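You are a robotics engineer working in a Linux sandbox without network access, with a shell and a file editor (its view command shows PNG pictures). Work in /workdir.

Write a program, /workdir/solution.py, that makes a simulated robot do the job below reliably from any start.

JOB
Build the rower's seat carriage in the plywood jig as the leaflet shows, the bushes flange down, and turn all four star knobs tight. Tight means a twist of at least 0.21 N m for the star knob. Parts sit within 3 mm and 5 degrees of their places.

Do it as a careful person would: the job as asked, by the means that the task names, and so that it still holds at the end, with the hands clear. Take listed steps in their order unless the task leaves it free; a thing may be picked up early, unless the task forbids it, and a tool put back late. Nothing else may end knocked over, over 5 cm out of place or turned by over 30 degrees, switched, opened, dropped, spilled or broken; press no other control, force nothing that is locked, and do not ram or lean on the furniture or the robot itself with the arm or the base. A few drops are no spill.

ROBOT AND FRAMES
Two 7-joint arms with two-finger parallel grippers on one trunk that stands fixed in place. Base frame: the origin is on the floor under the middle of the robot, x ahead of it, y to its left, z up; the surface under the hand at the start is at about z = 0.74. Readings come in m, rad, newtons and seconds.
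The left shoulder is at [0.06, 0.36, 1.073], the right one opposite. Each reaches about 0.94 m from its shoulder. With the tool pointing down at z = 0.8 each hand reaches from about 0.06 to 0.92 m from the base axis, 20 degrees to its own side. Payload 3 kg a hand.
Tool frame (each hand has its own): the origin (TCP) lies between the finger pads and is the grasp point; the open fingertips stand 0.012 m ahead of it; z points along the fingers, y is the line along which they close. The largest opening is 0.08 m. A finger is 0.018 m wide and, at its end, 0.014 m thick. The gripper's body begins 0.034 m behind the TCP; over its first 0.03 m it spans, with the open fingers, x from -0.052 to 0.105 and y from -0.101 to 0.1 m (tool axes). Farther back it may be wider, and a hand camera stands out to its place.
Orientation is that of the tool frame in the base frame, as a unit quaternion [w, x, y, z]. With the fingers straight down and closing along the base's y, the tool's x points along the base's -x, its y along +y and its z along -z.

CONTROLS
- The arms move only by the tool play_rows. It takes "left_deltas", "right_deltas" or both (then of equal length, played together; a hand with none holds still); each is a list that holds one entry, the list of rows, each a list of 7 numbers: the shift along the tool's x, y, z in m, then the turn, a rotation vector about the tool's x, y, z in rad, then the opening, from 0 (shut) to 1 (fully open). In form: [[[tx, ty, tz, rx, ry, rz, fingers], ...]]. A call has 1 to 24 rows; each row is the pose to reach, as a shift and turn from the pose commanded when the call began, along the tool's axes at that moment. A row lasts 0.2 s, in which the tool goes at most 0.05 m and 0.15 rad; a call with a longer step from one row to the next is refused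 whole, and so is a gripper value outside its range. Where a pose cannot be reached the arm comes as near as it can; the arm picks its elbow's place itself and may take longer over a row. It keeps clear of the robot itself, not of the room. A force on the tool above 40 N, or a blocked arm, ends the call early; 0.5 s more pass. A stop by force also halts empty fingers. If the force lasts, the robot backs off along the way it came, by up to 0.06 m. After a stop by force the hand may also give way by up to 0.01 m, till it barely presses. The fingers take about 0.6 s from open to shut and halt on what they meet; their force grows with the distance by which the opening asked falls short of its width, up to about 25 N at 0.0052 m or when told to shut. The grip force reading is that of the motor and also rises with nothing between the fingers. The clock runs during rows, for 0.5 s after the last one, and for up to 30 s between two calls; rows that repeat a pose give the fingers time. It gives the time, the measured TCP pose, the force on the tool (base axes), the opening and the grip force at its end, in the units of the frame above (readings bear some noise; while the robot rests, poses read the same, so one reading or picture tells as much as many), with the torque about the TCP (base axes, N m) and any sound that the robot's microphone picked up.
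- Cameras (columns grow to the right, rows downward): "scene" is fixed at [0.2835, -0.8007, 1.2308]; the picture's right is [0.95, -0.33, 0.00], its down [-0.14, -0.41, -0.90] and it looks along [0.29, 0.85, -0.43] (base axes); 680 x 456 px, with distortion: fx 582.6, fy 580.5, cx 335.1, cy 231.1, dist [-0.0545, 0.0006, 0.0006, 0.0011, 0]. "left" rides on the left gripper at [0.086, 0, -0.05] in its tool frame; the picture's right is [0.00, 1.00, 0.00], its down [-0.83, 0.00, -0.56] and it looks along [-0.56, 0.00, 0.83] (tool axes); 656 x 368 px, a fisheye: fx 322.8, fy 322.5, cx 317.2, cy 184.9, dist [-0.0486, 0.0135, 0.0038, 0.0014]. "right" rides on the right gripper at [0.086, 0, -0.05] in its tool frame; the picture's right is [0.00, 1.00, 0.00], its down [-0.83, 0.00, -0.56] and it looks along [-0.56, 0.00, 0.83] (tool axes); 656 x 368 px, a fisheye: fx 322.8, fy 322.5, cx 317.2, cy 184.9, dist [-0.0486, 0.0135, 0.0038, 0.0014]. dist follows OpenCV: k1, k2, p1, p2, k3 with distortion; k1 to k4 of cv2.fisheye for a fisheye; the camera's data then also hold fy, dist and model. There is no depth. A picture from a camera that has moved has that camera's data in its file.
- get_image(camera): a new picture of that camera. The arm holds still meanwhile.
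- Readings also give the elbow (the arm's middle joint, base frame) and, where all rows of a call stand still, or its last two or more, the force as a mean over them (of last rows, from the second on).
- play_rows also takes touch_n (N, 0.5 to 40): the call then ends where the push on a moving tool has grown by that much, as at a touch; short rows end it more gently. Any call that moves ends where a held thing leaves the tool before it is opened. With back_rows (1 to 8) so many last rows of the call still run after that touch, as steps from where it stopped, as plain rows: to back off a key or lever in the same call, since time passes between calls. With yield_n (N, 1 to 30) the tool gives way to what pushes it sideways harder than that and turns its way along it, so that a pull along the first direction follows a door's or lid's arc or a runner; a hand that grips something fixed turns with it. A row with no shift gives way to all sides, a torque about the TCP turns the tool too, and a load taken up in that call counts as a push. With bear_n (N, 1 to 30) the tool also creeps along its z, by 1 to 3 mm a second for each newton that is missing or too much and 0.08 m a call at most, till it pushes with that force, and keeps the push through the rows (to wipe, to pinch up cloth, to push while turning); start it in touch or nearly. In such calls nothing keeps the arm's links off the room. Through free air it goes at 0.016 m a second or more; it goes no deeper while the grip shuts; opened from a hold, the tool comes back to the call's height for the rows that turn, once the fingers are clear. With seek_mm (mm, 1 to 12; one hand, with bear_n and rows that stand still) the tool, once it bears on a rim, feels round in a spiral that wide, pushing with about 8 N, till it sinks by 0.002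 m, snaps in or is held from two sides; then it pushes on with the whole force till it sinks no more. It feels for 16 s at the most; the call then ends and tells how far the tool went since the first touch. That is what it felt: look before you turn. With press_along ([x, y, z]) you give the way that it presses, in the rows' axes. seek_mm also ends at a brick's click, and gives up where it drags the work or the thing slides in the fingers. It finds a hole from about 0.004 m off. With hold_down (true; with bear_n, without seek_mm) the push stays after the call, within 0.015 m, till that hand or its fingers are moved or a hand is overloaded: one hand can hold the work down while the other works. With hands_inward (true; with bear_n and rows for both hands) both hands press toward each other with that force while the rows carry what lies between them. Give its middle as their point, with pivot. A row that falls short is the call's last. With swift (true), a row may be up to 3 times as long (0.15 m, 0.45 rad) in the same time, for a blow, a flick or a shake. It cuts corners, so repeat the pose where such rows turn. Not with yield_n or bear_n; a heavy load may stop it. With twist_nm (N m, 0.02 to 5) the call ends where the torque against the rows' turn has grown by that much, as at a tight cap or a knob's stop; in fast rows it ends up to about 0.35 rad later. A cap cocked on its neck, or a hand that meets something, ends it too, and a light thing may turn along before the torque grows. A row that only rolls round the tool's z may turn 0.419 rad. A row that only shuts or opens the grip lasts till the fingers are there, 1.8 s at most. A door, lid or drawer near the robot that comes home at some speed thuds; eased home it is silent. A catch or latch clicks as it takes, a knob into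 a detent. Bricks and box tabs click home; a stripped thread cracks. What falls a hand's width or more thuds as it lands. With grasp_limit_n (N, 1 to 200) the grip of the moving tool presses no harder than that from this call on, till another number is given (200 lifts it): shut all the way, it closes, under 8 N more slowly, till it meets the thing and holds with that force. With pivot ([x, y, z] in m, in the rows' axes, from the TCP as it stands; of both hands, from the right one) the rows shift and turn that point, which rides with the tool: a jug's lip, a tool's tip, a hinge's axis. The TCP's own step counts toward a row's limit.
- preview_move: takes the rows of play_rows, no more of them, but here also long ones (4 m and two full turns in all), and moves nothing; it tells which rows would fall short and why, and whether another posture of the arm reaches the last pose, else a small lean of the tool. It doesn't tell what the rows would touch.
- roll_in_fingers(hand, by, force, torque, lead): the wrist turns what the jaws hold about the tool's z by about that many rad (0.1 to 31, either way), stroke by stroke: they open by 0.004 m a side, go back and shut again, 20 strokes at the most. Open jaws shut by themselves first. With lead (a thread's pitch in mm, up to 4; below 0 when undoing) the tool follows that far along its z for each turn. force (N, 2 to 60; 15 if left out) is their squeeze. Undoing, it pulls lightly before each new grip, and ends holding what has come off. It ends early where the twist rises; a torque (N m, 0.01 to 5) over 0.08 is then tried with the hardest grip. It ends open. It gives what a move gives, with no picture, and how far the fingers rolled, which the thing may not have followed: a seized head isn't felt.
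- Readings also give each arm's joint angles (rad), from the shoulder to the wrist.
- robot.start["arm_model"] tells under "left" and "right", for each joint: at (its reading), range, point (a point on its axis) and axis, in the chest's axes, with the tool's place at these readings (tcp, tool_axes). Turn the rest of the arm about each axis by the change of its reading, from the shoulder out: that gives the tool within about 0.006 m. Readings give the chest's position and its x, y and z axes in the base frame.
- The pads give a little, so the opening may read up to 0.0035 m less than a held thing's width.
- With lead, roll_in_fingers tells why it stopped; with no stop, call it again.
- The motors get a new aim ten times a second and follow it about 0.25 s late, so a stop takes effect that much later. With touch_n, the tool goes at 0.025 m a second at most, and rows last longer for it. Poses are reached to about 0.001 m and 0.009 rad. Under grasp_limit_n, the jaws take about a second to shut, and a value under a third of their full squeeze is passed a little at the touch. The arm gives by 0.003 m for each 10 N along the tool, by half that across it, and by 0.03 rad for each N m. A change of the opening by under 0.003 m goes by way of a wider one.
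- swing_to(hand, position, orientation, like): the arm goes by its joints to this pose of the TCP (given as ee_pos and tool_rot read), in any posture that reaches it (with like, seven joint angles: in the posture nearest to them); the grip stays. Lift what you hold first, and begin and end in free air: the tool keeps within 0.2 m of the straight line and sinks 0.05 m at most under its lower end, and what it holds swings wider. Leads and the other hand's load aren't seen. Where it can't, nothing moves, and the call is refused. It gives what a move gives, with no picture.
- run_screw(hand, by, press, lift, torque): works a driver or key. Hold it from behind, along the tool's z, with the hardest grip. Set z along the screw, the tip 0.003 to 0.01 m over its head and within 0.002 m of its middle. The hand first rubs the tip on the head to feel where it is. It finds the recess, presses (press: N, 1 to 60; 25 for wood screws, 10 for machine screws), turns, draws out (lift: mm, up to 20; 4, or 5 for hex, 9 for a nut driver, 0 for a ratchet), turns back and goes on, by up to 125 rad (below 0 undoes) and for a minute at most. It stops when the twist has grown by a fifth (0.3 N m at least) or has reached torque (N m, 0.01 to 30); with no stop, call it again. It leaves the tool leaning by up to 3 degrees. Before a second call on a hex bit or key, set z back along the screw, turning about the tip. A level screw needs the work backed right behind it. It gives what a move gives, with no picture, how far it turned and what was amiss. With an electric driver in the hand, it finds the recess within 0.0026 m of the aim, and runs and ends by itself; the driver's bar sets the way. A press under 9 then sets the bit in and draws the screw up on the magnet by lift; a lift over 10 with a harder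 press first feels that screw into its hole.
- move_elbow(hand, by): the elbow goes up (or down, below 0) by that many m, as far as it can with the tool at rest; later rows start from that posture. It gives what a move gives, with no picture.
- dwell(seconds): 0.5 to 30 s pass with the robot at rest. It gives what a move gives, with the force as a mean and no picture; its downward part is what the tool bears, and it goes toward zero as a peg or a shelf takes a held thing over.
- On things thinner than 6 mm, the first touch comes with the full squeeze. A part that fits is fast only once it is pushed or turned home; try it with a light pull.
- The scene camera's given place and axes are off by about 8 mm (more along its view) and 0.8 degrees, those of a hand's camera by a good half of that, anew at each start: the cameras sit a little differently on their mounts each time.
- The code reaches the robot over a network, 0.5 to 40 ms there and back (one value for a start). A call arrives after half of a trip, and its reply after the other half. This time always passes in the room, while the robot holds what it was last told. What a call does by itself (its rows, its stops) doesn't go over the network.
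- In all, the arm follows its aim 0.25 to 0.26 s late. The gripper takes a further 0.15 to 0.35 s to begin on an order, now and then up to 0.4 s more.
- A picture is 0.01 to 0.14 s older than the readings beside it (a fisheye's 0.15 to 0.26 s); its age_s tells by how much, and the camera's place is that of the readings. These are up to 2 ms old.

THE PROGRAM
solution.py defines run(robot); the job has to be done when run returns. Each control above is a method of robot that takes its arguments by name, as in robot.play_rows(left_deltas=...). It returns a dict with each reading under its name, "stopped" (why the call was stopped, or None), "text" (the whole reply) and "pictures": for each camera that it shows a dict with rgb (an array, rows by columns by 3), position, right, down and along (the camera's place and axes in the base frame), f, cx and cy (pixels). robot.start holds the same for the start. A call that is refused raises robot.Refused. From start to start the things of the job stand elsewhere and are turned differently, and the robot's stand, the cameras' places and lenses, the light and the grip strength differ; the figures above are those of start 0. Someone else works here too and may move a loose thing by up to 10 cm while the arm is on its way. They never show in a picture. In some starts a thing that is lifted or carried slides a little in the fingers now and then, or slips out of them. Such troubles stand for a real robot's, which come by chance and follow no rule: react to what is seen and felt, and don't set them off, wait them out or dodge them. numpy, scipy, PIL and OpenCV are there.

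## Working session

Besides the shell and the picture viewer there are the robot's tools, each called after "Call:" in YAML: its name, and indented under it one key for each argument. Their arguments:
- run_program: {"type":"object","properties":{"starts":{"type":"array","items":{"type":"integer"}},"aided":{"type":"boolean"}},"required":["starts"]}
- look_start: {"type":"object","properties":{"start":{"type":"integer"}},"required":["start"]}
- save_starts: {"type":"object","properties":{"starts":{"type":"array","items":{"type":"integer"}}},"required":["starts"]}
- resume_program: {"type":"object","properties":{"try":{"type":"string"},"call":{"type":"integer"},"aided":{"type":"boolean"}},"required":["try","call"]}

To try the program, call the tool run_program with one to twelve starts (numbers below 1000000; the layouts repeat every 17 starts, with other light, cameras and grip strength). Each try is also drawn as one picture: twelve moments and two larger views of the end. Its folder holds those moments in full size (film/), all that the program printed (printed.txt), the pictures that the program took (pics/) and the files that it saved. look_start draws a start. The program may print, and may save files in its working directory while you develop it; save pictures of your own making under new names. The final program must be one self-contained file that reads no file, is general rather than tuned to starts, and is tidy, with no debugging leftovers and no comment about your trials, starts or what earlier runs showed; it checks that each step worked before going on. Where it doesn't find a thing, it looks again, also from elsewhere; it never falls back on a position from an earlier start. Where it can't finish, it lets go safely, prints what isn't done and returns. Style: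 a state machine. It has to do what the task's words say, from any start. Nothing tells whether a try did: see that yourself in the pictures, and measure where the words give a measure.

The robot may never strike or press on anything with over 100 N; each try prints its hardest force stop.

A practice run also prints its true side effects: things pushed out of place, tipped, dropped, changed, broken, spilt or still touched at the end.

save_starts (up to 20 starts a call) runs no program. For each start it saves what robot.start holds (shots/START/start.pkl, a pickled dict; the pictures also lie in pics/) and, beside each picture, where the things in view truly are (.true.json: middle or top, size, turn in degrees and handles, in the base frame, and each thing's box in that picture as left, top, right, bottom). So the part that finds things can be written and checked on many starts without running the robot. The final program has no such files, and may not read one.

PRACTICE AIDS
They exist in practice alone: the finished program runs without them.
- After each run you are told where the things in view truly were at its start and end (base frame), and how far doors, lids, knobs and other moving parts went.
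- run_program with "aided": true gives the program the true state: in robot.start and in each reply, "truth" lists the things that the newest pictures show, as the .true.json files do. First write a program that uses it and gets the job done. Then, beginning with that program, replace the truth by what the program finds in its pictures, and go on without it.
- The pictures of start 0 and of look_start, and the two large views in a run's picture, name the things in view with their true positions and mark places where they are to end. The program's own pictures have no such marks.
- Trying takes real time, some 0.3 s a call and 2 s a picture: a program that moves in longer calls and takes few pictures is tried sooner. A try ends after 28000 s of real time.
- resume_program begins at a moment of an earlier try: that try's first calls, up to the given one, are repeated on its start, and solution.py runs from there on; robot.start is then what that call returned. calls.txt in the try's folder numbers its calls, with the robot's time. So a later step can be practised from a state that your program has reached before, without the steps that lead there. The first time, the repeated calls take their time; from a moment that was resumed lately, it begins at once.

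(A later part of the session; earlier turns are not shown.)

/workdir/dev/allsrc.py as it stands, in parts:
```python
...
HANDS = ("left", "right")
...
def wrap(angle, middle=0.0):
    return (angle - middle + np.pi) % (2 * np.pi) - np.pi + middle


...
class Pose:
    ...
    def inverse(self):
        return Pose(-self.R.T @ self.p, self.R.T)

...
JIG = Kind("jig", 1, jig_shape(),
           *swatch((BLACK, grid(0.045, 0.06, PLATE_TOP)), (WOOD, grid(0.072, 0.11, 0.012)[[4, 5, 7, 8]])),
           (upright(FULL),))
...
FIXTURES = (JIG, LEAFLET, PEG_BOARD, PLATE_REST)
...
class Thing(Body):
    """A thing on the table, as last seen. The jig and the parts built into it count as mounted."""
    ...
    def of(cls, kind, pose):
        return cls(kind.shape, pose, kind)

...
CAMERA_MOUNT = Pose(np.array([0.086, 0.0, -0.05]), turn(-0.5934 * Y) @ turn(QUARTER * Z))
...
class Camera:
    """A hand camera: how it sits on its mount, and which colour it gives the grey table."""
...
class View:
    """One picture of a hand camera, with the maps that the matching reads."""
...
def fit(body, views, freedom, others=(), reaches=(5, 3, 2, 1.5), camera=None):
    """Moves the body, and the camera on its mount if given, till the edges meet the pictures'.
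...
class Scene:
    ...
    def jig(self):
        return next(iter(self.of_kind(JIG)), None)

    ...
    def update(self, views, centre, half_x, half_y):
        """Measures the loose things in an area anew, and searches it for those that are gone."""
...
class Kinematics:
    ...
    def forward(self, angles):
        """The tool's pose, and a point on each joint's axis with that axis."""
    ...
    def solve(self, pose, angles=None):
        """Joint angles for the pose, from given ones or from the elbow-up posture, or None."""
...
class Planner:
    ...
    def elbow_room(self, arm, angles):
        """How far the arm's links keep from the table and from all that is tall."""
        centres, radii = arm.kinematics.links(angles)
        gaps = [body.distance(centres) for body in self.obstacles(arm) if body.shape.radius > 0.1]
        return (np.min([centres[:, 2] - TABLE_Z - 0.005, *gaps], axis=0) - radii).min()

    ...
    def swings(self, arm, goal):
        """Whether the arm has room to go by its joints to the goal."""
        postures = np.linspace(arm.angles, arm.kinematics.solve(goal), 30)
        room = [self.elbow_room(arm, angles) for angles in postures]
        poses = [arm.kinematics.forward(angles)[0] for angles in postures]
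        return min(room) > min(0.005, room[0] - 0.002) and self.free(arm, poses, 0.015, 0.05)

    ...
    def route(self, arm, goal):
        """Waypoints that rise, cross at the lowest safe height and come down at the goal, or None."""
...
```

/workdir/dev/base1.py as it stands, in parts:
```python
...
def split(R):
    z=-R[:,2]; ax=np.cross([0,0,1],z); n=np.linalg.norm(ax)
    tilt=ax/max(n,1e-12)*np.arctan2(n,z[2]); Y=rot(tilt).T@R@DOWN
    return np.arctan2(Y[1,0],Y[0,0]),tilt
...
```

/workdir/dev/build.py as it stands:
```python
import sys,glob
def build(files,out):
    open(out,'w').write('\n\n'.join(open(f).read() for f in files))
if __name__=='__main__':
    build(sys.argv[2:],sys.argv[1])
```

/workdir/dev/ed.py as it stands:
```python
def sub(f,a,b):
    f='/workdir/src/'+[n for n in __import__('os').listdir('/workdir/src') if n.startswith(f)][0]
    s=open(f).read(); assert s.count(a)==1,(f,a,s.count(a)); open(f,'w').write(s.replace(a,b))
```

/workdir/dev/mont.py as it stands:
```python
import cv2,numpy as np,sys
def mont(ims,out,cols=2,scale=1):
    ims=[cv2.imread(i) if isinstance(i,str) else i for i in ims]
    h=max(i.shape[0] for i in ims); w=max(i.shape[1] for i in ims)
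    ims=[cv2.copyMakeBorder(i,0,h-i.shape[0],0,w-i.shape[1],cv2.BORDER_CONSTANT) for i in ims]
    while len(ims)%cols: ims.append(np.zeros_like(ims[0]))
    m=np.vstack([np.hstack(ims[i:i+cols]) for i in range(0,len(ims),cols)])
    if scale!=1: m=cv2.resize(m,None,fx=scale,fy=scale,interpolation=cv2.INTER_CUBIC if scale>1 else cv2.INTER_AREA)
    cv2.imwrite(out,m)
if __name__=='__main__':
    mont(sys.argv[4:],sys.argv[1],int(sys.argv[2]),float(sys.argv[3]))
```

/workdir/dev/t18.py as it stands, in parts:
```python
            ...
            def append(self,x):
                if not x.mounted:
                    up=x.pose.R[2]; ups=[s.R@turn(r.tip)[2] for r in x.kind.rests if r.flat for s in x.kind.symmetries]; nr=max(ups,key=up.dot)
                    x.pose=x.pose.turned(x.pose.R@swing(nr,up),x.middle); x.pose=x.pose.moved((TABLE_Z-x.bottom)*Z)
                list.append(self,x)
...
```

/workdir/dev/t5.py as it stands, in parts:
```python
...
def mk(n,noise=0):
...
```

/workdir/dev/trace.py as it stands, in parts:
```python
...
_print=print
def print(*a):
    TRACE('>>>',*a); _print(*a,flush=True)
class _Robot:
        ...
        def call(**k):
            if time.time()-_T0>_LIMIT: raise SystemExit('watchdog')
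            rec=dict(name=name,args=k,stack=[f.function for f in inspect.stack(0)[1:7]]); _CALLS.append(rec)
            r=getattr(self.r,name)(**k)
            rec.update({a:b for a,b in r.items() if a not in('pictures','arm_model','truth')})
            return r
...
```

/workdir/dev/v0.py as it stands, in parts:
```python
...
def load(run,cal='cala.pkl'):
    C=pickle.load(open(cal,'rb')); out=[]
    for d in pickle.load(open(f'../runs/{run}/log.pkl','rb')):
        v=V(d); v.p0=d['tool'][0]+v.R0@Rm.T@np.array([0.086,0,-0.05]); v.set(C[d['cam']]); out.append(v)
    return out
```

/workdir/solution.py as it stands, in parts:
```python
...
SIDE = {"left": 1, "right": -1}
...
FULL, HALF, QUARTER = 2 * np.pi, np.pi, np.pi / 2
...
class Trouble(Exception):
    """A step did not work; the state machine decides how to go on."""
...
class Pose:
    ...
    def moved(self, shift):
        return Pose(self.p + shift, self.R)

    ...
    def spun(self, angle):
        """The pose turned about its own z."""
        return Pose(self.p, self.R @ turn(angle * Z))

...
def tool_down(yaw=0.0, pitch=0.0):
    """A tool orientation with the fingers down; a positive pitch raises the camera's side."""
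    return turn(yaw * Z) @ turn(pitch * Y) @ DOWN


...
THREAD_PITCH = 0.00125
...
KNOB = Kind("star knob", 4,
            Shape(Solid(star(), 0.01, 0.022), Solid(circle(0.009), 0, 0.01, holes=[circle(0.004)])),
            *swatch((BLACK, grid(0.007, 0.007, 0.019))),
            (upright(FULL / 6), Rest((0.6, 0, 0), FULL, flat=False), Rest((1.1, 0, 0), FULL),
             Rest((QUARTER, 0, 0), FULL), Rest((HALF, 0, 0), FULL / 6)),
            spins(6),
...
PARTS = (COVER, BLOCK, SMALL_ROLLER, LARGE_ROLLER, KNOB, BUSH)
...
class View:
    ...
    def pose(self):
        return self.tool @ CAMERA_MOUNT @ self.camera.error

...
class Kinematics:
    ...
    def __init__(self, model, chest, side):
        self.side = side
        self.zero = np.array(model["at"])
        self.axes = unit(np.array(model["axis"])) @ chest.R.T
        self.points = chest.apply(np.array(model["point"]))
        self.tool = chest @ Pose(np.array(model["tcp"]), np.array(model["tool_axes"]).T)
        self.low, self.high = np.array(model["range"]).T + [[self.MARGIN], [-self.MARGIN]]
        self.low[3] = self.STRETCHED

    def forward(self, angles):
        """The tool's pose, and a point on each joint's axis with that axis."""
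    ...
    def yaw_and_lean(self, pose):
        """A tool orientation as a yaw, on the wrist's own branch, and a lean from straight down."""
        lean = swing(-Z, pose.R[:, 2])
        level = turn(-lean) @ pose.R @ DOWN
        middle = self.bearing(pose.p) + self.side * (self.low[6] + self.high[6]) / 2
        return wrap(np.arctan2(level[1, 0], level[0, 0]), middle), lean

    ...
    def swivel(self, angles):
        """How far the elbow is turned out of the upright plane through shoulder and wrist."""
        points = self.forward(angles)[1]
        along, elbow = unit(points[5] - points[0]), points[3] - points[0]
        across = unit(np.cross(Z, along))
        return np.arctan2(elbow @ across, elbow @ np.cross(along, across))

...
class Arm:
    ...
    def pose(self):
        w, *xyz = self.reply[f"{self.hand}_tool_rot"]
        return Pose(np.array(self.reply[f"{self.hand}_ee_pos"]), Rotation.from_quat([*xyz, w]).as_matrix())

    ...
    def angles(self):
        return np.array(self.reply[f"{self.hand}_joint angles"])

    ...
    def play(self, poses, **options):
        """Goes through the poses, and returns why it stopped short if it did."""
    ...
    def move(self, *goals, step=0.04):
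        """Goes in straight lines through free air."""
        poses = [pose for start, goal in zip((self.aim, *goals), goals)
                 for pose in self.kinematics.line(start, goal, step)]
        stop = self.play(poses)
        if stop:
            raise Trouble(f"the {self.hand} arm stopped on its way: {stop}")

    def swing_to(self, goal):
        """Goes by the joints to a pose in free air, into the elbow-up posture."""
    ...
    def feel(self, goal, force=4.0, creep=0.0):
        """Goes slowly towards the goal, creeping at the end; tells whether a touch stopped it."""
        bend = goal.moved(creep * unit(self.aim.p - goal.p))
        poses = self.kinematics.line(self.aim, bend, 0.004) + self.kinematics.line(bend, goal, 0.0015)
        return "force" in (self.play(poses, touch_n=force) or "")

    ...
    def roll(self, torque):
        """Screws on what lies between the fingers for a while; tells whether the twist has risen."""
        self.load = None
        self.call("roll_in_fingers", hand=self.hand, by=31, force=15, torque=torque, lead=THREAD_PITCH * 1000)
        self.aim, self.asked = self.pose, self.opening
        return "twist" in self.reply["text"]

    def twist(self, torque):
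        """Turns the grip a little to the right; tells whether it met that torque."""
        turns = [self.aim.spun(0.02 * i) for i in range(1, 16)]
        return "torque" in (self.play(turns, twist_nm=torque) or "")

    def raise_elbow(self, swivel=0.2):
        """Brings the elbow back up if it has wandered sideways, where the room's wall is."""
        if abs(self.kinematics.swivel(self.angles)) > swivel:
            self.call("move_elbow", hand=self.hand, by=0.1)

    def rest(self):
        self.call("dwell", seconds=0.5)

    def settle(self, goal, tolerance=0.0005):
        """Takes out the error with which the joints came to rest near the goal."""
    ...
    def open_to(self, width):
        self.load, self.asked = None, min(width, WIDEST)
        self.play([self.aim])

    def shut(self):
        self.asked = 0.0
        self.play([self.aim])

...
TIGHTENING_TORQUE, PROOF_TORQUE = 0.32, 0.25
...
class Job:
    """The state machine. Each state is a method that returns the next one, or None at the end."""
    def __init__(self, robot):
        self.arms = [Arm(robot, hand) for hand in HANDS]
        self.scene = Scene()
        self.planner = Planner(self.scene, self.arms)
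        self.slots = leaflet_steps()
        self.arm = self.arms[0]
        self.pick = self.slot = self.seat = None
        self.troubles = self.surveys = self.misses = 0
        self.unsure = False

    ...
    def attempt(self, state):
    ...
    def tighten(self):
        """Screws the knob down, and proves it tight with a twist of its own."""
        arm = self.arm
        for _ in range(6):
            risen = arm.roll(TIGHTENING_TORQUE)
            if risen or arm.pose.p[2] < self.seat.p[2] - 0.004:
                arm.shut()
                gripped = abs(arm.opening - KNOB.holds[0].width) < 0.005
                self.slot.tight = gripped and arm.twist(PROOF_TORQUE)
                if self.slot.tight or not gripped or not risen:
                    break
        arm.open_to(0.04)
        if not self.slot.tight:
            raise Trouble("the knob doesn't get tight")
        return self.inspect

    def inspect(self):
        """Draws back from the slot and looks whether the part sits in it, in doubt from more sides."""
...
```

```bash
cd /workdir/dev; cat > a16.py <<'EOF'
from util import *
from scipy.spatial.transform import Rotation
for r in sorted(glob.glob(f'/workdir/runs/{sys.argv[1]}_*')):
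    try: C=pickle.load(open(r+'/calls.pkl','rb'))
    except Exception as e: continue
    for i,c in enumerate(C):
        if 'twist_nm' in c['args'] and i+1<len(C):
            h='left' if 'left_deltas' in c['args'] else 'right'
            def yaw(c):
                w,*x=c[h+'_tool_rot']; R=Rotation.from_quat([*x,w]).as_matrix(); return np.arctan2(-R[1,0],-R[0,0])
            print(r[-2:],h[0],' | '.join(f"{wrap(yaw(k)-yaw(C[i-2]))*1000:4.0f} T{k[h+'_ft_torque'][2]:5.2f} F{np.linalg.norm(k[h+'_ft_force'][:2]):4.1f} o{k[h+'_opening']*1000:.1f}" for k in C[i-2:i+2]),str(c['stopped'])[11:17])
EOF
python3 a16.py 019; cat probe2.py | head -60; ls ../runs
```

```text
59 l    0 T 0.00 F 0.7 o44.6 |   -0 T-0.05 F 1.5 o27.8 |  -21 T-0.24 F 2.4 o27.7 |  -21 T 0.02 F 0.9 o40.3 row 3 
59 l    0 T 0.00 F 0.1 o44.5 |    0 T 0.10 F 3.7 o28.2 |  -16 T-0.01 F 1.8 o28.2 |   -6 T 0.01 F 1.2 o40.3 row 3 
59 l    0 T 0.00 F 0.6 o44.6 |   -2 T-0.02 F 1.5 o28.1 |  -13 T-0.17 F 1.3 o28.1 |   -2 T 0.00 F 0.3 o40.2 row 2 
59 r    0 T 0.00 F 0.7 o44.8 |    0 T-0.13 F 2.4 o28.6 |  -30 T-0.18 F 0.6 o28.2 |  -18 T 0.01 F 0.4 o40.4 row 4 
60 l    0 T 0.00 F 0.6 o44.5 |    0 T 0.12 F 2.6 o28.0 |  -17 T-0.27 F 2.1 o28.0 |   -6 T 0.00 F 0.7 o40.4 row 3 
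60 l    0 T 0.01 F 1.0 o44.6 |    0 T 0.06 F 1.5 o28.1 |   -9 T-0.25 F 2.8 o28.1 |   -9 T 0.01 F 1.0 o40.1 row 2 
60 l    0 T 0.01 F 0.1 o44.5 |   -2 T 0.05 F 1.4 o28.0 |  -17 T-0.14 F 1.9 o28.0 |   -7 T 0.02 F 0.6 o40.2 row 3 
60 l    0 T 0.03 F 0.4 o44.9 |    0 T 0.09 F 1.1 o28.4 |   -2 T-0.14 F 1.1 o28.4 |    0 T 0.01 F 0.7 o40.2 row 2 
61 l    0 T-0.02 F 0.8 o44.8 |    0 T 0.01 F 1.4 o28.2 |   -8 T 0.04 F 1.7 o28.1 |   -8 T-0.02 F 0.6 o40.2 row 3 
61 l    0 T-0.02 F 0.9 o44.3 |    0 T 0.03 F 0.6 o28.5 |  -13 T 0.00 F 2.3 o28.5 |   -4 T 0.04 F 0.5 o40.2 row 2 
61 l    0 T-0.03 F 0.4 o44.5 |    0 T 0.01 F 0.8 o28.2 |   -9 T-0.14 F 3.3 o28.2 |   -2 T 0.01 F 0.6 o40.3 row 2 
61 l    0 T 0.01 F 0.7 o44.9 |    0 T-0.02 F 0.6 o27.9 |   -8 T-0.11 F 2.1 o27.9 |    2 T 0.02 F 0.8 o39.9 row 3 
62 r    0 T-0.02 F 0.2 o44.5 |    2 T-0.01 F 1.9 o28.1 |   -2 T-0.01 F 1.1 o28.1 |   -2 T 0.00 F 1.1 o40.0 row 2 
62 l    0 T 0.00 F 1.2 o44.6 |   -0 T 0.01 F 1.1 o28.3 |   -4 T 0.05 F 1.8 o28.3 |   -4 T-0.02 F 0.3 o40.6 row 2 
62 l    0 T 0.00 F 0.3 o44.8 |    0 T-0.09 F 0.7 o28.3 |  -10 T-0.18 F 0.3 o28.3 |   -0 T 0.00 F 0.6 o40.2 row 2 
62 l    0 T 0.02 F 0.6 o44.6 |    0 T-0.14 F 2.7 o28.2 |  -10 T-0.21 F 0.9 o28.2 |   -6 T 0.00 F 0.6 o40.4 row 2 
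63 r    0 T-0.01 F 0.4 o44.6 |    0 T 0.06 F 2.5 o28.2 |   -6 T-0.08 F 1.6 o28.2 |   -6 T 0.01 F 0.7 o40.6 row 3 
63 l    0 T 0.01 F 1.4 o44.5 |   -1 T-0.13 F 1.3 o28.3 |  -11 T-0.12 F 0.4 o28.3 |    0 T 0.01 F 0.8 o40.3 row 2 
63 l    0 T 0.01 F 0.7 o44.5 |    0 T-0.11 F 2.0 o28.5 |   -8 T-0.30 F 1.0 o28.5 |   -8 T 0.02 F 0.6 o40.5 row 3 
63 l    0 T 0.00 F 0.4 o44.4 |    0 T-0.06 F 2.4 o28.1 |  -11 T-0.27 F 0.9 o28.1 |   -4 T 0.00 F 0.9 o40.5 row 3 
64 l    0 T 0.03 F 0.9 o44.7 |    0 T-0.02 F 0.8 o28.2 |  -10 T-0.04 F 3.2 o28.2 |  -10 T-0.01 F 0.4 o40.2 row 3 
64 l    0 T-0.01 F 0.3 o44.6 |    0 T 0.09 F 0.8 o28.6 |   -4 T-0.14 F 0.6 o28.6 |   -4 T 0.01 F 1.4 o40.7 row 2 
64 l    0 T 0.01 F 0.6 o44.9 |    0 T-0.16 F 2.0 o28.4 |   -9 T-0.22 F 1.8 o28.4 |   -9 T-0.02 F 0.8 o40.3 row 3 
64 l    0 T 0.02 F 0.3 o44.7 |    3 T 0.15 F 1.9 o28.3 |   -3 T-0.07 F 1.9 o28.3 |   -3 T 0.00 F 0.5 o40.5 row 3 
65 r    0 T-0.01 F 0.9 o44.5 |    0 T 0.02 F 1.6 o28.5 |  -19 T-0.01 F 0.2 o28.5 |  -16 T-0.01 F 0.6 o40.3 row 3 
65 l    0 T-0.01 F 0.5 o44.9 |    0 T-0.01 F 2.3 o28.3 |  -11 T-0.20 F 1.9 o28.3 |   -4 T-0.01 F 1.3 o40.2 row 3 
65 l    0 T 0.01 F 0.6 o44.8 |    0 T 0.06 F 0.3 o28.2 |  -11 T-0.07 F 1.1 o28.2 |   -3 T-0.03 F 0.5 o40.5 row 2 
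65 l    0 T-0.01 F 0.6 o44.4 |    0 T 0.11 F 1.8 o28.4 |  -10 T-0.17 F 2.5 o28.4 |   -3 T-0.03 F 1.2 o40.5 row 3 
66 l    0 T-0.02 F 0.6 o44.7 |    0 T 0.02 F 2.0 o27.8 |  -18 T-0.02 F 3.0 o27.8 |  -10 T 0.01 F 1.0 o40.2 row 3 
66 l    0 T-0.01 F 0.5 o44.6 |    0 T-0.14 F 1.7 o28.2 |   -9 T-0.06 F 1.7 o28.2 |    0 T 0.00 F 0.6 o40.2 row 2 
66 l    0 T 0.00 F 0.2 o44.5 |    0 T 0.01 F 0.5 o27.9 |  -98 T-0.02 F 1.7 o27.9 |  -88 T 0.01 F 1.5 o40.3 row 7 
66 l    0 T 0.00 F 0.4 o44.8 |    0 T 0.13 F 1.5 o27.9 |   -9 T-0.19 F 3.4 o27.9 |    1 T 0.00 F 0.5 o40.1 row 3 
67 r    0 T 0.01 F 0.2 o43.7 |    2 T 0.20 F 1.0 o28.7 |   -6 T 0.07 F 0.7 o28.3 |   -6 T-0.01 F 0.4 o40.5 row 3 
67 l    0 T-0.02 F 0.6 o44.8 |    0 T-0.14 F 0.7 o28.4 |   -8 T-0.20 F 2.2 o28.4 |   -3 T-0.01 F 0.8 o40.2 row 2 
67 l    0 T 0.01 F 0.9 o44.4 |    0 T 0.04 F 2.1 o28.1 |  -10 T-0.17 F 3.3 o28.1 |  -10 T 0.02 F 0.6 o40.0 row 3 
67 l    0 T 0.03 F 0.4 o44.8 |   -2 T-0.09 F 2.3 o28.2 |  -16 T-0.20 F 2.4 o28.1 |   -4 T 0.05 F 0.2 o40.1 row 2 
68 l    0 T 0.02 F 0.8 o44.8 |    0 T-0.08 F 4.4 o28.1 |   -8 T-0.32 F 1.4 o28.1 |   -8 T-0.01 F 1.1 o40.1 row 3 
68 l    0 T-0.03 F 0.6 o44.5 |   -0 T 0.02 F 3.8 o27.9 |  -13 T-0.09 F 1.2 o27.9 |  -11 T-0.01 F 0.3 o40.1 row 3 
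68 l    0 T 0.01 F 0.4 o44.8 |   -1 T-0.09 F 0.4 o28.2 |   -7 T-0.19 F 2.1 o28.2 |   -7 T 0.00 F 0.3 o40.1 row 3 
68 r    0 T 0.00 F 0.5 o44.8 |    0 T 0.06 F 4.6 o28.0 |   -8 T 0.04 F 2.4 o28.0 |   -1 T-0.02 F 0.7 o40.1 row 2 
69 l    0 T 0.00 F 0.6 o44.6 |    0 T 0.17 F 0.5 o28.2 |   -8 T-0.08 F 2.2 o28.2 |    1 T 0.01 F 0.9 o40.2 row 3 
69 l    0 T 0.02 F 0.6 o44.5 |    0 T 0.07 F 1.6 o28.3 |  -13 T-0.08 F 2.0 o28.3 |   -4 T-0.01 F 0.9 o40.1 row 3 
69 l    0 T 0.02 F 0.9 o44.5 |   -3 T 0.00 F 3.1 o28.0 |  -14 T-0.23 F 0.6 o28.0 |  -11 T 0.02 F 0.6 o40.0 row 3 
70 l    0 T-0.01 F 0.8 o44.5 |    0 T-0.03 F 4.4 o27.9 |   -8 T-0.08 F 2.7 o27.9 |   -8 T 0.05 F 0.7 o40.2 row 3 
70 l    0 T-0.03 F 0.2 o44.7 |    2 T 0.18 F 2.5 o28.2 |   -7 T-0.26 F 1.6 o28.2 |   -4 T 0.03 F 0.3 o40.3 row 2 
70 l    0 T-0.01 F 0.3 o44.5 |    0 T-0.21 F 1.3 o28.1 | -290 T 0.40 F 3.5 o28.1 | -341 T-0.01 F 0.8 o44.5 
70 l    0 T-0.01 F 0.8 o44.5 |   -0 T-0.03 F 2.9 o28.2 |  -12 T 0.10 F 1.2 o28.2 |  -12 T-0.01 F 0.7 o40.2 row 2 
70 l    0 T 0.04 F 0.7 o45.3 |    6 T 0.14 F 0.1 o28.1 |   -1 T-0.04 F 1.7 o28.0 |    3 T-0.01 F 0.6 o40.1 row 3 
def run(robot):
    _STATE['out']=open('trace.txt','w')
    job=_STATE['job']=Job(_Robot(robot)); a=job.arms[0]
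    for arm in job.arms: arm.move(arm.park)
    def show(tag): _print(tag,a.pose.p,a.angles,a.reply['clock'],a.reply['stopped'],flush=True)
    for x in (0.7751,0.782):
        P=Pose(np.array([x,0.0882,0.9308]),turn([0.2332,0.082,0])@tool_down(-1.2168))
        try: a.move(P)
        except Trouble as t: _print(t)
        show('stretched'); r=job.planner.route(a,a.ready); _print('route',r is not None,'swings',job.planner.swings(a,a.ready))
        try: a.move(*(r or [a.ready]))
        except Trouble as t: _print(t)
        show('ready'); a.swing_to(a.ready); show('swung'); _print(a.reply['text'][:300]); a.move(a.park); show('park')
    a.move(P); show('stretched'); a.swing_to(a.ready); show('swung'); a.move(a.ready.moved(0.01*Z)); show('moved')
    a.move(Pose(np.array([0.4,-0.1,0.95]),tool_down(-2.8,0.8))); show('across'); _print('swings',job.planner.swings(a,a.ready)); a.swing_to(a.ready); show('swung'); a.move(a.park); show('park')
002_start0
003_start0
004_start0
005_start0
006_start0
007_start0
008_start1
008_start2
008_start5
008_start7
009_start0
009_start10
009_start11
009_start12
009_start13
009_start15
009_start16
009_start3
009_start4
009_start6
009_start8
009_start9
010_start0
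011_start13
012_start0
012_start14
012_start16
012_start2
012_start5
012_start7
013_start17
013_start18
013_start19
013_start20
013_start22
013_start23
013_start24
013_start25
013_start29
013_start31
013_start32
013_start33
014_start12
015_start34
015_start35
015_start36
015_start37
015_start38
015_start39
015_start40
015_start41
015_start42
015_start43
015_start44
015_start45
016_start46
016_start47
016_start48
016_start49
016_start50
016_start51
016_start52
016_start53
016_start54
016_start56
016_start57
016_start58
017_start53
018_start53
019_start59
019_start60
019_start61
019_start62
019_start63
019_start64
019_start65
019_start66
019_start67
019_start68
019_start69
019_start70
020_start69
021_start71
021_start72
021_start73
021_start74
021_start75
021_start76
021_start77
021_start78
021_start79
021_start80
021_start81
021_start82
022_start83
022_start84
022_start85
022_start86
022_start87
022_start88
022_start89
022_start90
022_start91
022_start92
022_start93
022_start94
023_start92
024_start92
```

```bash
cd /workdir/dev; python3 - <<'EOF'
from ed import sub
sub('m5','''        self.low[3] = self.STRETCHED
''','''        self.low[3] = self.STRETCHED
        self.wrist_middle = (self.low[6] + self.high[6]) / 2
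''')
sub('m5','''self.side * (self.low[6] + self.high[6]) / 2
''','''self.side * self.wrist_middle
''')
sub('m5','''        """Screws on what lies between the fingers for a while; tells whether the twist has risen."""
        self.load = None
        self.call("roll_in_fingers", hand=self.hand, by=31, force=15, torque=torque, lead=THREAD_PITCH * 1000)
        self.aim, self.asked = self.pose, self.opening
        return "twist" in self.reply["text"]

    def twist(self, torque):
        """Turns the grip a little to the right; tells whether it met that torque."""
        turns = [self.aim.spun(0.02 * i) for i in range(1, 16)]
        return "torque" in (self.play(turns, twist_nm=torque) or "")
''','''        """Screws on what lies between the fingers for a while, and returns why it stopped if it did."""
        self.load, lead = None, THREAD_PITCH * 1000
        stop = self.call("roll_in_fingers", hand=self.hand, by=31, force=15, torque=torque, lead=lead)
        self.aim, self.asked = self.pose, self.opening
        return stop

    def unwind(self, axis, step):
        """Turns the open hand round an upright axis, by whole steps, till the wrist has room both ways."""
        angle = step * int(SIDE[self.hand] * (self.angles[6] - self.kinematics.wrist_middle) / step)
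        if angle:
            centred = Pose(np.r_[axis[:2], self.aim.p[2]], self.aim.R)
            self.play([centred.spun(spin) for spin in np.linspace(0, angle, 24)])
            self.raise_elbow()
            self.settle(self.aim)

    def twist(self, torque):
        """Turns the grip to the right little by little; tells whether it then bears that torque at rest."""
        for _ in range(20):
            self.play([self.aim.spun(0.012)])
            TRACE('twist', self.reply[f"{self.hand}_ft_torque"][2], self.kinematics.yaw_and_lean(self.pose)[0] * 1000 // 1, self.opening * 1000)
            if self.reply[f"{self.hand}_ft_torque"][2] > torque:
                return True
        return False
''')
sub('m5','by=0.1)','by=0.25)')
sub('m7','''        arm = self.arm
        for _ in range(6):
            risen = arm.roll(TIGHTENING_TORQUE)
''','''        arm, width = self.arm, KNOB.holds[0].width
        for _ in range(6):
            stop = arm.roll(TIGHTENING_TORQUE)
''')
sub('m7','''            if risen or arm.pose.p[2] < self.seat.p[2] - 0.004:
                arm.shut()
                gripped = abs(arm.opening - KNOB.holds[0].width) < 0.005
                self.slot.tight = gripped and arm.twist(PROOF_TORQUE)
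                TRACE('proof', arm.reply['stopped'], arm.reply[arm.hand + '_ft_torque'], arm.opening)
                if self.slot.tight or not gripped or not risen:
                    break
        arm.open_to(0.04)
        if not self.slot.tight:
            raise Trouble("the knob doesn't get tight")
        return self.inspect
''','''            if stop or arm.pose.p[2] < self.seat.p[2] - 0.004:
                arm.open_to(width + 0.02)
                arm.unwind(self.seat.p, FULL / 6)
                arm.shut()
                gripped = abs(arm.opening - width) < 0.005
                self.slot.tight = gripped and arm.twist(PROOF_TORQUE)
                arm.open_to(width + 0.012)
                if self.slot.tight:
                    return self.inspect
                if not (gripped and stop):
                    break
        raise Trouble("the knob doesn't get tight")
''')
EOF
cat > probe4.py <<'EOF'
def TRACE(*a): _print(*a,flush=True)
def run(robot):
    job=_STATE['job']=Job(_Robot(robot)); a=job.arm=job.arms[1]
    job.slot=job.slots[-3]; job.seat=Pose(np.array([0.7348,-0.1253,0.836]),tool_down(1.04))
    def show(tag): _print(tag,a.reply['clock'],a.pose.p,a.angles,a.kinematics.swivel(a.angles),a.opening,flush=True)
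    show('start')
    try: _print(job.tighten())
    except Trouble as t: _print(t)
    show('after')
    a.shut(); a.twist(0.6); a.open_to(0.045)
    a.move(a.aim.moved(0.08*Z)); a.move(a.park); show('park')
EOF
cd ..; python3 dev/build.py solution.py src/m*.py dev/trace.py dev/probe4.py
```

```text
(no output)
```

Call:
resume_program:
  try: "022_start92"
  call: 699

```text
start 92: the program ran to its end; ended at 1224 s after 67 calls; force stops 0; side effects: none; picture: runs/025_start92/film.png
truly, at the start (base frame, m): flanged bush middle [0.631, 0.164, 0.766], turned -164.0 degrees; large roller middle [0.567, -0.33, 0.764], turned 169.0 degrees; flanged bush middle [0.649, 0.395, 0.748], turned -104.0 degrees; large roller middle [0.629, -0.433, 0.764], turned 114.0 degrees; flanged bush middle [0.532, 0.152, 0.766], turned -130.0 degrees; small roller middle [0.702, -0.333, 0.764], turned -174.0 degrees; flanged bush middle [0.582, 0.063, 0.766], turned -25.0 degrees; small roller middle [0.582, -0.211, 0.764], turned -32.0 degrees; seat block middle [0.508, 0.05, 0.766], turned -149.0 degrees; cover plate middle [0.841, -0.335, 0.763], turned 90.0 degrees; star knob middle [0.944, 0.349, 0.751], turned 160.0 degrees; star knob middle [0.583, -0.036, 0.751], turned -97.0 degrees; star knob middle [0.589, 0.226, 0.751], turned 13.0 degrees; star knob middle [0.849, 0.019, 0.751], turned 16.0 degrees; peg board middle [0.741, 0.286, 0.752], turned -95.0 degrees; axle plate middle [0.707, -0.05, 0.789], turned -90.0 degrees
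truly, at the end (base frame, m): large roller middle [0.734, -0.124, 0.788], turned -161.0 degrees; large roller middle [0.735, 0.025, 0.789], turned 144.0 degrees; small roller middle [0.669, -0.003, 0.788], turned -152.0 degrees; small roller middle [0.669, -0.098, 0.788], turned -5.0 degrees; cover plate middle [0.707, -0.049, 0.825], turned -90.0 degrees; star knob middle [0.944, 0.349, 0.751], turned 160.0 degrees; star knob middle [0.734, -0.125, 0.829], turned 145.0 degrees; star knob middle [0.589, 0.226, 0.751], turned 13.0 degrees; star knob middle [0.877, 0.014, 0.754], turned -169.0 degrees
start 1108.2 [ 0.7323 -0.1277  0.8366] [ 1.143  1.346 -1.271  1.429  1.302  1.318  2.094] 1.200434650011272 0.0305
roll [-2.6 -2.4  0.4] ['fingers rolled: 0.035', 'strokes: 5', 'stopped: the arm has no room for the strokes']
elbow 1.2950027734737375 [ 1.148  1.414 -1.339  1.401  1.377  1.379  0.   ] [ 0.7355 -0.1255  0.8363] 1152.2
  now 0.20596824066855432 [ 0.559  0.822 -0.283  1.487  0.274  0.871  0.401] [ 0.7353 -0.1258  0.8367] 1154.2
twist 0.15 -223.0 30.5
twist 0.17 -237.0 30.3
twist 0.24 -249.0 30.200000000000003
twist 0.15 -263.0 29.9
twist 0.18 -273.0 29.9
twist 0.14 -285.0 30.0
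twist 0.23 -300.0 30.099999999999998
twist 0.22 -312.0 30.0
twist 0.14 -326.0 29.8
twist 0.18 -332.0 29.5
twist 0.18 -344.0 29.4
twist 0.05 -360.0 28.9
twist 0.13 -369.0 28.9
twist 0.11 -387.0 28.8
twist 0.05 -395.0 28.8
twist 0.05 -407.0 29.0
twist 0.08 -422.0 28.9
twist 0.1 -430.0 28.8
twist 0.03 -442.0 28.7
twist 0.16 -452.0 28.7
roll [ 0.4 -0.4  0.4] ['fingers rolled: 0.035', 'strokes: 2', 'stopped: the twist at the wrist rose to the torque asked for']
twist 0.49 499.0 28.7
<bound method Job.inspect of <<run_path>.Job object at 0x7fd1024ba3c0>>
after 1203.5 [ 0.7346 -0.1249  0.836 ] [ 0.436  0.803 -0.127  1.492  0.133  0.857 -0.229] 0.0911067460353472 0.0408
twist 0.37 488.0 28.6
twist 0.57 478.0 28.6
twist 0.54 468.0 28.6
twist 0.6 454.0 28.6
twist 0.56 445.0 28.7
twist 0.59 429.0 28.7
twist 0.43 421.0 28.7
twist 0.4 406.0 29.2
twist 0.39 398.0 29.2
twist 0.41 382.0 29.2
twist 0.37 372.0 29.2
twist 0.42 357.0 29.3
twist 0.36 347.0 29.3
twist 0.49 333.0 29.1
twist 0.33 325.0 29.1
twist 0.51 311.0 29.1
twist 0.39 299.0 30.0
twist 0.43 284.0 30.099999999999998
twist 0.38 272.0 29.9
twist 0.26 262.0 29.9
park 1224.0 [ 0.3597 -0.3599  1.0482] [ 0.311 -0.833 -0.3    2.826 -0.241  1.134  0.208] -0.29142242450377015 0.0448
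```

```bash
cd /workdir; cp dev/solution_022.py solution.py; ls runs | tail -1
```

```text
025_start92
```

```bash
cd /workdir/dev; python3 - <<'EOF'
from ed import sub
sub('m7','''        arm, width = self.arm, KNOB.holds[0].width
''','''        arm, width, loose = self.arm, KNOB.holds[0].width, 0.04
''')
sub('m7','arm.open_to(width + 0.02)','arm.open_to(loose)')
sub('m7','arm.open_to(width + 0.012)','arm.open_to(loose)')
EOF
sed -n 1,25p t5.py; cat > t25.py <<'EOF'
from t12 import *
job=mk(7); sc=job.scene; pl=job.planner; a=job.arms[1]; k=a.kinematics
print(sc.jig.pose.p)
sc.things=[t for t in sc.things if t.kind in FIXTURES or t.kind is KNOB]
for s in job.slots[:-3]:
    s.part=Thing.of(s.kind,sc.jig.pose@Pose(s.place)); s.part.mounted=True; sc.things.append(s.part)
q=np.array([1.168, 1.438, -1.368, 1.426, 1.412, 1.396, 2.093])
def setq(q):
    P=k.forward(q)[0]; *xyz,w=Rotation.from_matrix(P.R).as_quat()
    a.reply=dict(a.reply); a.reply.update({'right_joint angles':q,'right_ee_pos':P.p,'right_tool_rot':[w,*xyz]}); a.aim=P
hi,lo=k.high.copy(),k.low.copy()
P0=k.forward(q)[0]
for z in (0.89,0.92,0.95,1.0,1.04):
    k.high=hi+1; q=k.solve(Pose(np.r_[P0.p[:2],z],P0.R),q); k.high=hi
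    setq(q); t=time.time()
    post=np.linspace(q,k.solve(a.ready),30)
    print(z,q,k.yaw_and_lean(a.aim)[0],'route',pl.route(a,a.ready) is not None,'swings',pl.swings(a,a.ready),round(time.time()-t),min(k.forward(p)[0].p[2] for p in post),min(pl.elbow_room(a,p) for p in post))
EOF
python3 t25.py
```

```text
from util import *
FAILS=[]
class Rb:
    class Refused(Exception): pass
KINDS={k.name:k for k in FIXTURES+PARTS}
def mk(n,noise=0):
    rb=Rb(); rb.start=pickle.load(open(f'/workdir/shots/{n}/start.pkl','rb')); job=Job(rb)
    job.scene.things=[Thing.of(KINDS[k],Pose(p,R)) for k,p,R in pickle.load(open(f'/workdir/dev/scene_{n}.pkl','rb'))]
    job.scene.jig.mounted=True
    rng=np.random.default_rng(noise)
    for t in job.scene.things if noise else ():
        if not t.mounted: t.pose=t.pose.turned(Z*rng.normal()*0.02/(1+t.shape.radius*50),t.middle).moved(rng.normal(size=3)*[0.001,0.001,0])
    for a in job.arms: tele(a,a.park,True)
    return job
def setq(a,q):
    a.reply=dict(a.reply); a.reply[a.hand+'_joint angles']=q
def tele(a,P,fresh=False):
    k=a.kinematics; q=None if fresh else a.angles
    for p in [P] if fresh else k.line(a.aim,P):
        n=k.solve(p,q); q=q if n is None else n
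    a.aim=P; setq(a,q)
def _move(a,*goals,step=0.04):
    for g in goals: tele(a,g)
def _raise(a,swivel=0.2):
    k=a.kinematics
[ 0.7072 -0.0498  0.7394]
0.89 [ 1.179   1.3757 -1.4278  1.4295  1.3605  1.464   2.0986] 3.959478780730426 route False swings True 2 0.8297410827695544 0.1535413235440991
0.92 [ 1.18    1.3426 -1.46    1.42    1.3324  1.5028  2.1048] 3.959473996312271 route False swings True 2 0.8443195901765994 0.180600883586853
0.95 [ 1.1772  1.3101 -1.491   1.4025  1.3048  1.5425  2.113 ] 3.9594741831116522 route False swings True 2 0.8588357262397279 0.20544105365210363
1.0 [ 1.163   1.2563 -1.5382  1.3546  1.2611  1.6112  2.1315] 3.959480651690948 route False swings True 2 0.883406087523169 0.2357086353395637
1.04 [ 1.1412  1.213  -1.5701  1.2973  1.2297  1.6692  2.1515] 3.9594794860271136 route False swings True 2 0.9033096284643208 0.2562571167944741
```

```bash
cd /workdir/dev; python3 - <<'EOF'
import pickle
things=[(k,p.tolist(),R.tolist()) for k,p,R in pickle.load(open('scene_7.pkl','rb'))]
open('probe5.py','w').write(f'''
def TRACE(*a): _print(*a,flush=True)
_THINGS={things!r}
'''+'''
def run(robot):
    job=_STATE['job']=Job(_Robot(robot)); a=job.arm=job.arms[1]; sc=job.scene
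    K={k.name:k for k in FIXTURES+PARTS}
    sc.things=[Thing.of(K[k],Pose(np.array(p),np.array(R))) for k,p,R in _THINGS if K[k] in FIXTURES or (K[k] is KNOB and p[1]>0)]
    sc.jig.mounted=True
    for s in job.slots[:-4]:
        s.part=Thing.of(s.kind,sc.jig.pose@Pose(s.place)); s.part.mounted=True; sc.things.append(s.part)
    def show(tag): _print(tag,a.reply['clock'],a.pose.p,a.aim.p,a.angles,round(a.kinematics.swivel(a.angles),2),a.kinematics.yaw_and_lean(a.pose),a.opening,[l[:200] for l in a.reply['text'].split('\\n') if not l.startswith(('clock','left_','right_','chest','stops so'))],flush=True)
    show('start'); a.open_to(0.04); show('open')
    for i in range(3):
        job.attempt(job.recover); show('recovered'); _print([c['stopped'] for c in _CALLS[-2:]])
        if job.attempt(job.leave) is None: break
        show('left'); _print('swings',job.planner.swings(a,a.ready))
    show('end')
''')
EOF
cd ..; python3 dev/build.py solution.py src/m*.py dev/trace.py dev/probe5.py
```

```text
(no output)
```

Call:
resume_program:
  try: "022_start92"
  call: 699

```text
start 92: the program ran to its end; ended at 1137 s after 13 calls; force stops 0; side effects: none; picture: runs/026_start92/film.png
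truly, at the start (base frame, m): flanged bush middle [0.631, 0.164, 0.766], turned -164.0 degrees; large roller middle [0.567, -0.33, 0.764], turned 169.0 degrees; flanged bush middle [0.649, 0.395, 0.748], turned -104.0 degrees; large roller middle [0.629, -0.433, 0.764], turned 114.0 degrees; flanged bush middle [0.532, 0.152, 0.766], turned -130.0 degrees; small roller middle [0.702, -0.333, 0.764], turned -174.0 degrees; flanged bush middle [0.582, 0.063, 0.766], turned -25.0 degrees; small roller middle [0.582, -0.211, 0.764], turned -32.0 degrees; seat block middle [0.508, 0.05, 0.766], turned -149.0 degrees; cover plate middle [0.841, -0.335, 0.763], turned 90.0 degrees; star knob middle [0.944, 0.349, 0.751], turned 160.0 degrees; star knob middle [0.583, -0.036, 0.751], turned -97.0 degrees; star knob middle [0.589, 0.226, 0.751], turned 13.0 degrees; star knob middle [0.849, 0.019, 0.751], turned 16.0 degrees; peg board middle [0.741, 0.286, 0.752], turned -95.0 degrees; axle plate middle [0.707, -0.05, 0.789], turned -90.0 degrees
truly, at the end (base frame, m): large roller middle [0.735, 0.025, 0.788], turned 144.0 degrees; small roller middle [0.669, -0.003, 0.788], turned -152.0 degrees; small roller middle [0.669, -0.099, 0.788], turned -5.0 degrees; seat block middle [0.75, -0.05, 0.788], turned -90.0 degrees; cover plate middle [0.707, -0.049, 0.825], turned -90.0 degrees; star knob middle [0.944, 0.349, 0.751], turned 160.0 degrees; star knob middle [0.735, -0.125, 0.829], turned 153.0 degrees; star knob middle [0.589, 0.226, 0.751], turned 13.0 degrees; star knob middle [0.877, 0.014, 0.754], turned -169.0 degrees; axle plate middle [0.707, -0.05, 0.789], turned -90.0 degrees; plate rest middle [0.813, -0.311, 0.746], turned -77.0 degrees; leaflet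 middle [0.999, 0.046, 0.873], turned -88.0 degrees; peg board middle [0.741, 0.286, 0.752], turned -95.0 degrees
r way to [ 0.36 -0.36  1.05].
In leave: the right arm has no clear way to [ 0.36 -0.36  1.05].
left 1119.5 [ 0.7325 -0.128   0.8895] [ 0.7323 -0.1277  0.89  ] [ 1.185  1.553 -1.607  1.422  1.566  1.613  2.072] 1.58 (np.float64(3.9731687206539186), array([0.0063, 0.0006, 0.    ])) 0.0796 ["right joints allow a turn about the tool's z of: [0.0, -5.585]"]
swings False
recovered 1123.3 [ 0.7325 -0.128   0.8895] [ 0.7323 -0.1277  0.89  ] [ 1.185  1.553 -1.607  1.422  1.566  1.613  2.072] 1.58 (np.float64(3.9731687206539186), array([0.0063, 0.0006, 0.    ])) 0.0796 ["right joints allow a turn about the tool's z of: [0.0, -5.585]"]
[None, None]
elbow 1.5836101360434007 [ 1.185  1.553 -1.607  1.422  1.566  1.613  2.072] [ 0.7325 -0.128   0.8895] 1123.3
  now 1.5836101360434007 [ 1.185  1.553 -1.607  1.422  1.566  1.613  2.072] [ 0.7325 -0.128   0.8895] 1124.1
staging right [ 0.36 -0.36  1.05]
>>> In leave: the right arm has no clear way to [ 0.36 -0.36  1.05].
In leave: the right arm has no clear way to [ 0.36 -0.36  1.05].
left 1128.5 [ 0.7325 -0.128   0.8895] [ 0.7323 -0.1277  0.89  ] [ 1.185  1.553 -1.607  1.422  1.566  1.613  2.072] 1.58 (np.float64(3.9731687206539186), array([0.0063, 0.0006, 0.    ])) 0.0796 ["right joints allow a turn about the tool's z of: [0.0, -5.585]"]
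swings False
recovered 1132.0 [ 0.7324 -0.128   0.8895] [ 0.7323 -0.1277  0.89  ] [ 1.185  1.553 -1.607  1.422  1.566  1.613  2.072] 1.58 (np.float64(3.973168720653918), array([0.0063, 0.0006, 0.    ])) 0.0796 ["right joints allow a turn about the tool's z of: [0.0, -5.585]"]
[None, None]
elbow 1.5836101360434007 [ 1.185  1.553 -1.607  1.422  1.566  1.613  2.072] [ 0.7324 -0.128   0.8895] 1132.0
  now 1.5836101360434007 [ 1.185  1.553 -1.607  1.422  1.566  1.613  2.072] [ 0.7325 -0.128   0.8895] 1132.8
staging right [ 0.36 -0.36  1.05]
>>> In leave: the right arm has no clear way to [ 0.36 -0.36  1.05].
In leave: the right arm has no clear way to [ 0.36 -0.36  1.05].
left 1137.0 [ 0.7325 -0.128   0.8895] [ 0.7323 -0.1277  0.89  ] [ 1.185  1.553 -1.607  1.422  1.566  1.613  2.072] 1.58 (np.float64(3.9731687206539186), array([0.0063, 0.0006, 0.    ])) 0.0796 ["right joints allow a turn about the tool's z of: [0.0, -5.585]"]
swings False
end 1137.0 [ 0.7325 -0.128   0.8895] [ 0.7323 -0.1277  0.89  ] [ 1.185  1.553 -1.607  1.422  1.566  1.613  2.072] 1.58 (np.float64(3.9731687206539186), array([0.0063, 0.0006, 0.    ])) 0.0796 ["right joints allow a turn about the tool's z of: [0.0, -5.585]"]
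```

```bash
cd /workdir; cp dev/solution_022.py solution.py; ls runs | tail -1
```

```text
026_start92
```

```bash
cd /workdir/dev; python3 - <<'EOF'
from ed import sub
sub('m7','''        if self.planner.swings(arm, arm.ready):
            arm.swing_to(arm.ready)
''','''        for _ in range(4):
            if self.planner.swings(arm, arm.ready):
                arm.swing_to(arm.ready)
                break
            arm.feel(arm.aim.moved(min(0.04, arm.park.p[2] - arm.aim.p[2]) * Z), 10)
''')
EOF
cd ..; python3 dev/build.py solution.py src/m*.py dev/trace.py dev/probe5.py
```

```text
(no output)
```

Call:
resume_program:
  try: "022_start92"
  call: 699

```text
start 92: the program ran to its end; ended at 1129 s after 8 calls; force stops 0; side effects: none; picture: runs/027_start92/film.png
truly, at the start (base frame, m): flanged bush middle [0.631, 0.164, 0.766], turned -164.0 degrees; large roller middle [0.567, -0.33, 0.764], turned 169.0 degrees; flanged bush middle [0.649, 0.395, 0.748], turned -104.0 degrees; large roller middle [0.629, -0.433, 0.764], turned 114.0 degrees; flanged bush middle [0.532, 0.152, 0.766], turned -130.0 degrees; small roller middle [0.702, -0.333, 0.764], turned -174.0 degrees; flanged bush middle [0.582, 0.063, 0.766], turned -25.0 degrees; small roller middle [0.582, -0.211, 0.764], turned -32.0 degrees; seat block middle [0.508, 0.05, 0.766], turned -149.0 degrees; cover plate middle [0.841, -0.335, 0.763], turned 90.0 degrees; star knob middle [0.944, 0.349, 0.751], turned 160.0 degrees; star knob middle [0.583, -0.036, 0.751], turned -97.0 degrees; star knob middle [0.589, 0.226, 0.751], turned 13.0 degrees; star knob middle [0.849, 0.019, 0.751], turned 16.0 degrees; peg board middle [0.741, 0.286, 0.752], turned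 -95.0 degrees; axle plate middle [0.707, -0.05, 0.789], turned -90.0 degrees
truly, at the end (base frame, m): large roller middle [0.735, 0.025, 0.788], turned 144.0 degrees; small roller middle [0.669, -0.003, 0.788], turned -152.0 degrees; small roller middle [0.669, -0.099, 0.788], turned -5.0 degrees; cover plate middle [0.707, -0.049, 0.825], turned -90.0 degrees; star knob middle [0.944, 0.349, 0.751], turned 160.0 degrees; star knob middle [0.735, -0.125, 0.829], turned 153.0 degrees; star knob middle [0.589, 0.226, 0.751], turned 13.0 degrees; star knob middle [0.877, 0.014, 0.754], turned -169.0 degrees
start 1108.2 [ 0.7323 -0.1277  0.8366] [ 0.7323 -0.1277  0.8366] [ 1.143  1.346 -1.271  1.429  1.302  1.318  2.094] 1.2 (np.float64(3.9731687206498805), array([0.0055, 0.0024, 0.    ])) 0.0305 ['fingers rolled: 4.189', 'strokes: 7', 'stopped: the arm has no room for the strokes']
open 1109.3 [ 0.7323 -0.1277  0.8366] [ 0.7323 -0.1277  0.8366] [ 1.147  1.353 -1.279  1.428  1.311  1.325  2.093] 1.21 (np.float64(3.9731687206498805), array([0.0055, 0.0024, 0.    ])) 0.0396 ["right joints allow a turn about the tool's z of: [0.0, -6.283]"]
recovered 1114.2 [ 0.7325 -0.128   0.8895] [ 0.7323 -0.1277  0.89  ] [ 1.185  1.553 -1.607  1.422  1.566  1.613  2.072] 1.58 (np.float64(3.9731687206590256), array([0.0073, 0.0032, 0.    ])) 0.0796 ["right joints allow a turn about the tool's z of: [0.0, -5.585]"]
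[None, None]
elbow 1.5836101360434007 [ 1.185  1.553 -1.607  1.422  1.566  1.613  2.072] [ 0.7325 -0.128   0.8895] 1114.2
  now 1.5836101360434007 [ 1.185  1.553 -1.607  1.422  1.566  1.613  2.072] [ 0.7325 -0.128   0.8895] 1115.0
staging right [ 0.36 -0.36  1.05]
swung None [-0.4  0.   0.2] [-0.002 -0.004  0.   ] [ 0.07   0.089 -0.014  2.21  -0.002  0.84   0.056] [ 0.0554  0.0908 -0.0001  2.2063 -0.      0.8444  0.0554]
end 1129.2 [ 0.3617 -0.3584  1.051 ] [ 0.36 -0.36  1.05] [ 0.037 -0.794 -0.03   2.822 -0.026  1.112  0.028] -0.03 (np.float64(-0.001999999343343939), array([-0.002, -0.002,  0.   ])) 0.0796 ["right joints allow a turn about the tool's z of: [2.967, -4.538]"]
```

```bash
cd /workdir; cp dev/solution_022.py solution.py; ls runs | tail -1
```

```text
027_start92
```

```bash
cd /workdir/dev; cat > t26.py <<'EOF'
from t12 import *
import json,re
def allviews(run,p):
    fs=sorted((f for f in glob.glob(f'/workdir/runs/{run}/pics/*.png') if not os.path.basename(f).startswith('000')),key=lambda f:int(os.path.basename(f).split('_')[0]))
    cams={h:Camera() for h in HANDS}; vs=[]
    for f in fs:
        d=json.load(open(f[:-3]+'json')); d['rgb']=cv2.imread(f)[...,::-1]; h=d['cam']=f.split('_')[-1][:-4]
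        R=Rotation.from_matrix(np.array([d['right'],d['down'],d['along']]).T).as_matrix()
        v=View(d,cams[h],(Pose(np.array(d['position']),R)@CAMERA_MOUNT.inverse()).p,0.08); v.d=d; vs.append(v)
    jig=Thing.of(JIG,Pose(np.array(p))); jig.mounted=True
    for h in HANDS: fit(jig,[v for v in vs[1:21] if v.d['cam']==h],[0.01,0.01,0.001,1e-4,1e-4,0.05],camera=cams[h],reaches=(20,14,10,6,4,3,2,2,1.5,1.5))
    return jig,vs
if __name__=='__main__':
    jig,vs=allviews('022_start92',(0.707,-0.05,0.74))
    print(' '.join(f"{i}{v.d['cam'][0]}{v.tool.p.round(2)}" for i,v in enumerate(vs) if 18<i<70))
EOF
python3 t26.py
```

```text
19r[ 0.7  -0.05  0.91] 20r[ 0.75 -0.14  0.99] 21r[ 0.61 -0.14  0.99] 22r[ 0.44 -0.14  0.99] 23r[ 0.44 -0.32  0.99] 24r[ 0.61 -0.32  0.99] 25r[ 0.78 -0.32  0.99] 26r[ 0.78 -0.48  0.99] 27r[ 0.61 -0.48  0.99] 28r[ 0.44 -0.48  0.99] 29l[0.75 0.04 0.99] 30l[0.61 0.04 0.99] 31l[0.44 0.05 0.99] 32l[0.44 0.22 0.99] 33l[0.61 0.22 0.99] 34l[0.78 0.22 0.99] 35l[0.78 0.38 0.99] 36l[0.61 0.38 0.99] 37l[0.44 0.38 0.99] 38r[ 0.58 -0.04  0.91] 39r[ 0.59 -0.04  0.82] 40r[ 0.58 -0.04  0.79] 41r[ 0.5  -0.08  0.81] 42l[0.81 0.02 0.9 ] 43l[0.83 0.03 0.81] 44l[0.85 0.02 0.79] 45l[0.72 0.07 0.99] 46l[0.58 0.07 0.99] 47l[0.41 0.07 0.99] 48l[0.41 0.25 0.99] 49l[0.58 0.25 0.99] 50l[0.75 0.25 0.99] 51l[0.75 0.41 0.99] 52l[0.58 0.42 0.99] 53l[0.41 0.42 0.99] 54r[ 0.74 -0.1   0.99] 55r[ 0.57 -0.11  0.99] 56r[ 0.41 -0.11  0.99] 57r[ 0.4  -0.29  0.99] 58r[ 0.58 -0.29  0.99] 59r[ 0.75 -0.29  0.99] 60r[ 0.75 -0.45  0.99] 61r[ 0.58 -0.45  0.99] 62r[ 0.41 -0.45  0.99] 63l[0.58 0.07 0.93] 64l[0.58 0.07 0.84] 65l[0.74 0.03 0.89] 66l[0.73 0.03 0.87] 67l[0.62 0.17 0.93] 68l[0.63 0.17 0.84] 69l[0.67 0.   0.89]
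```

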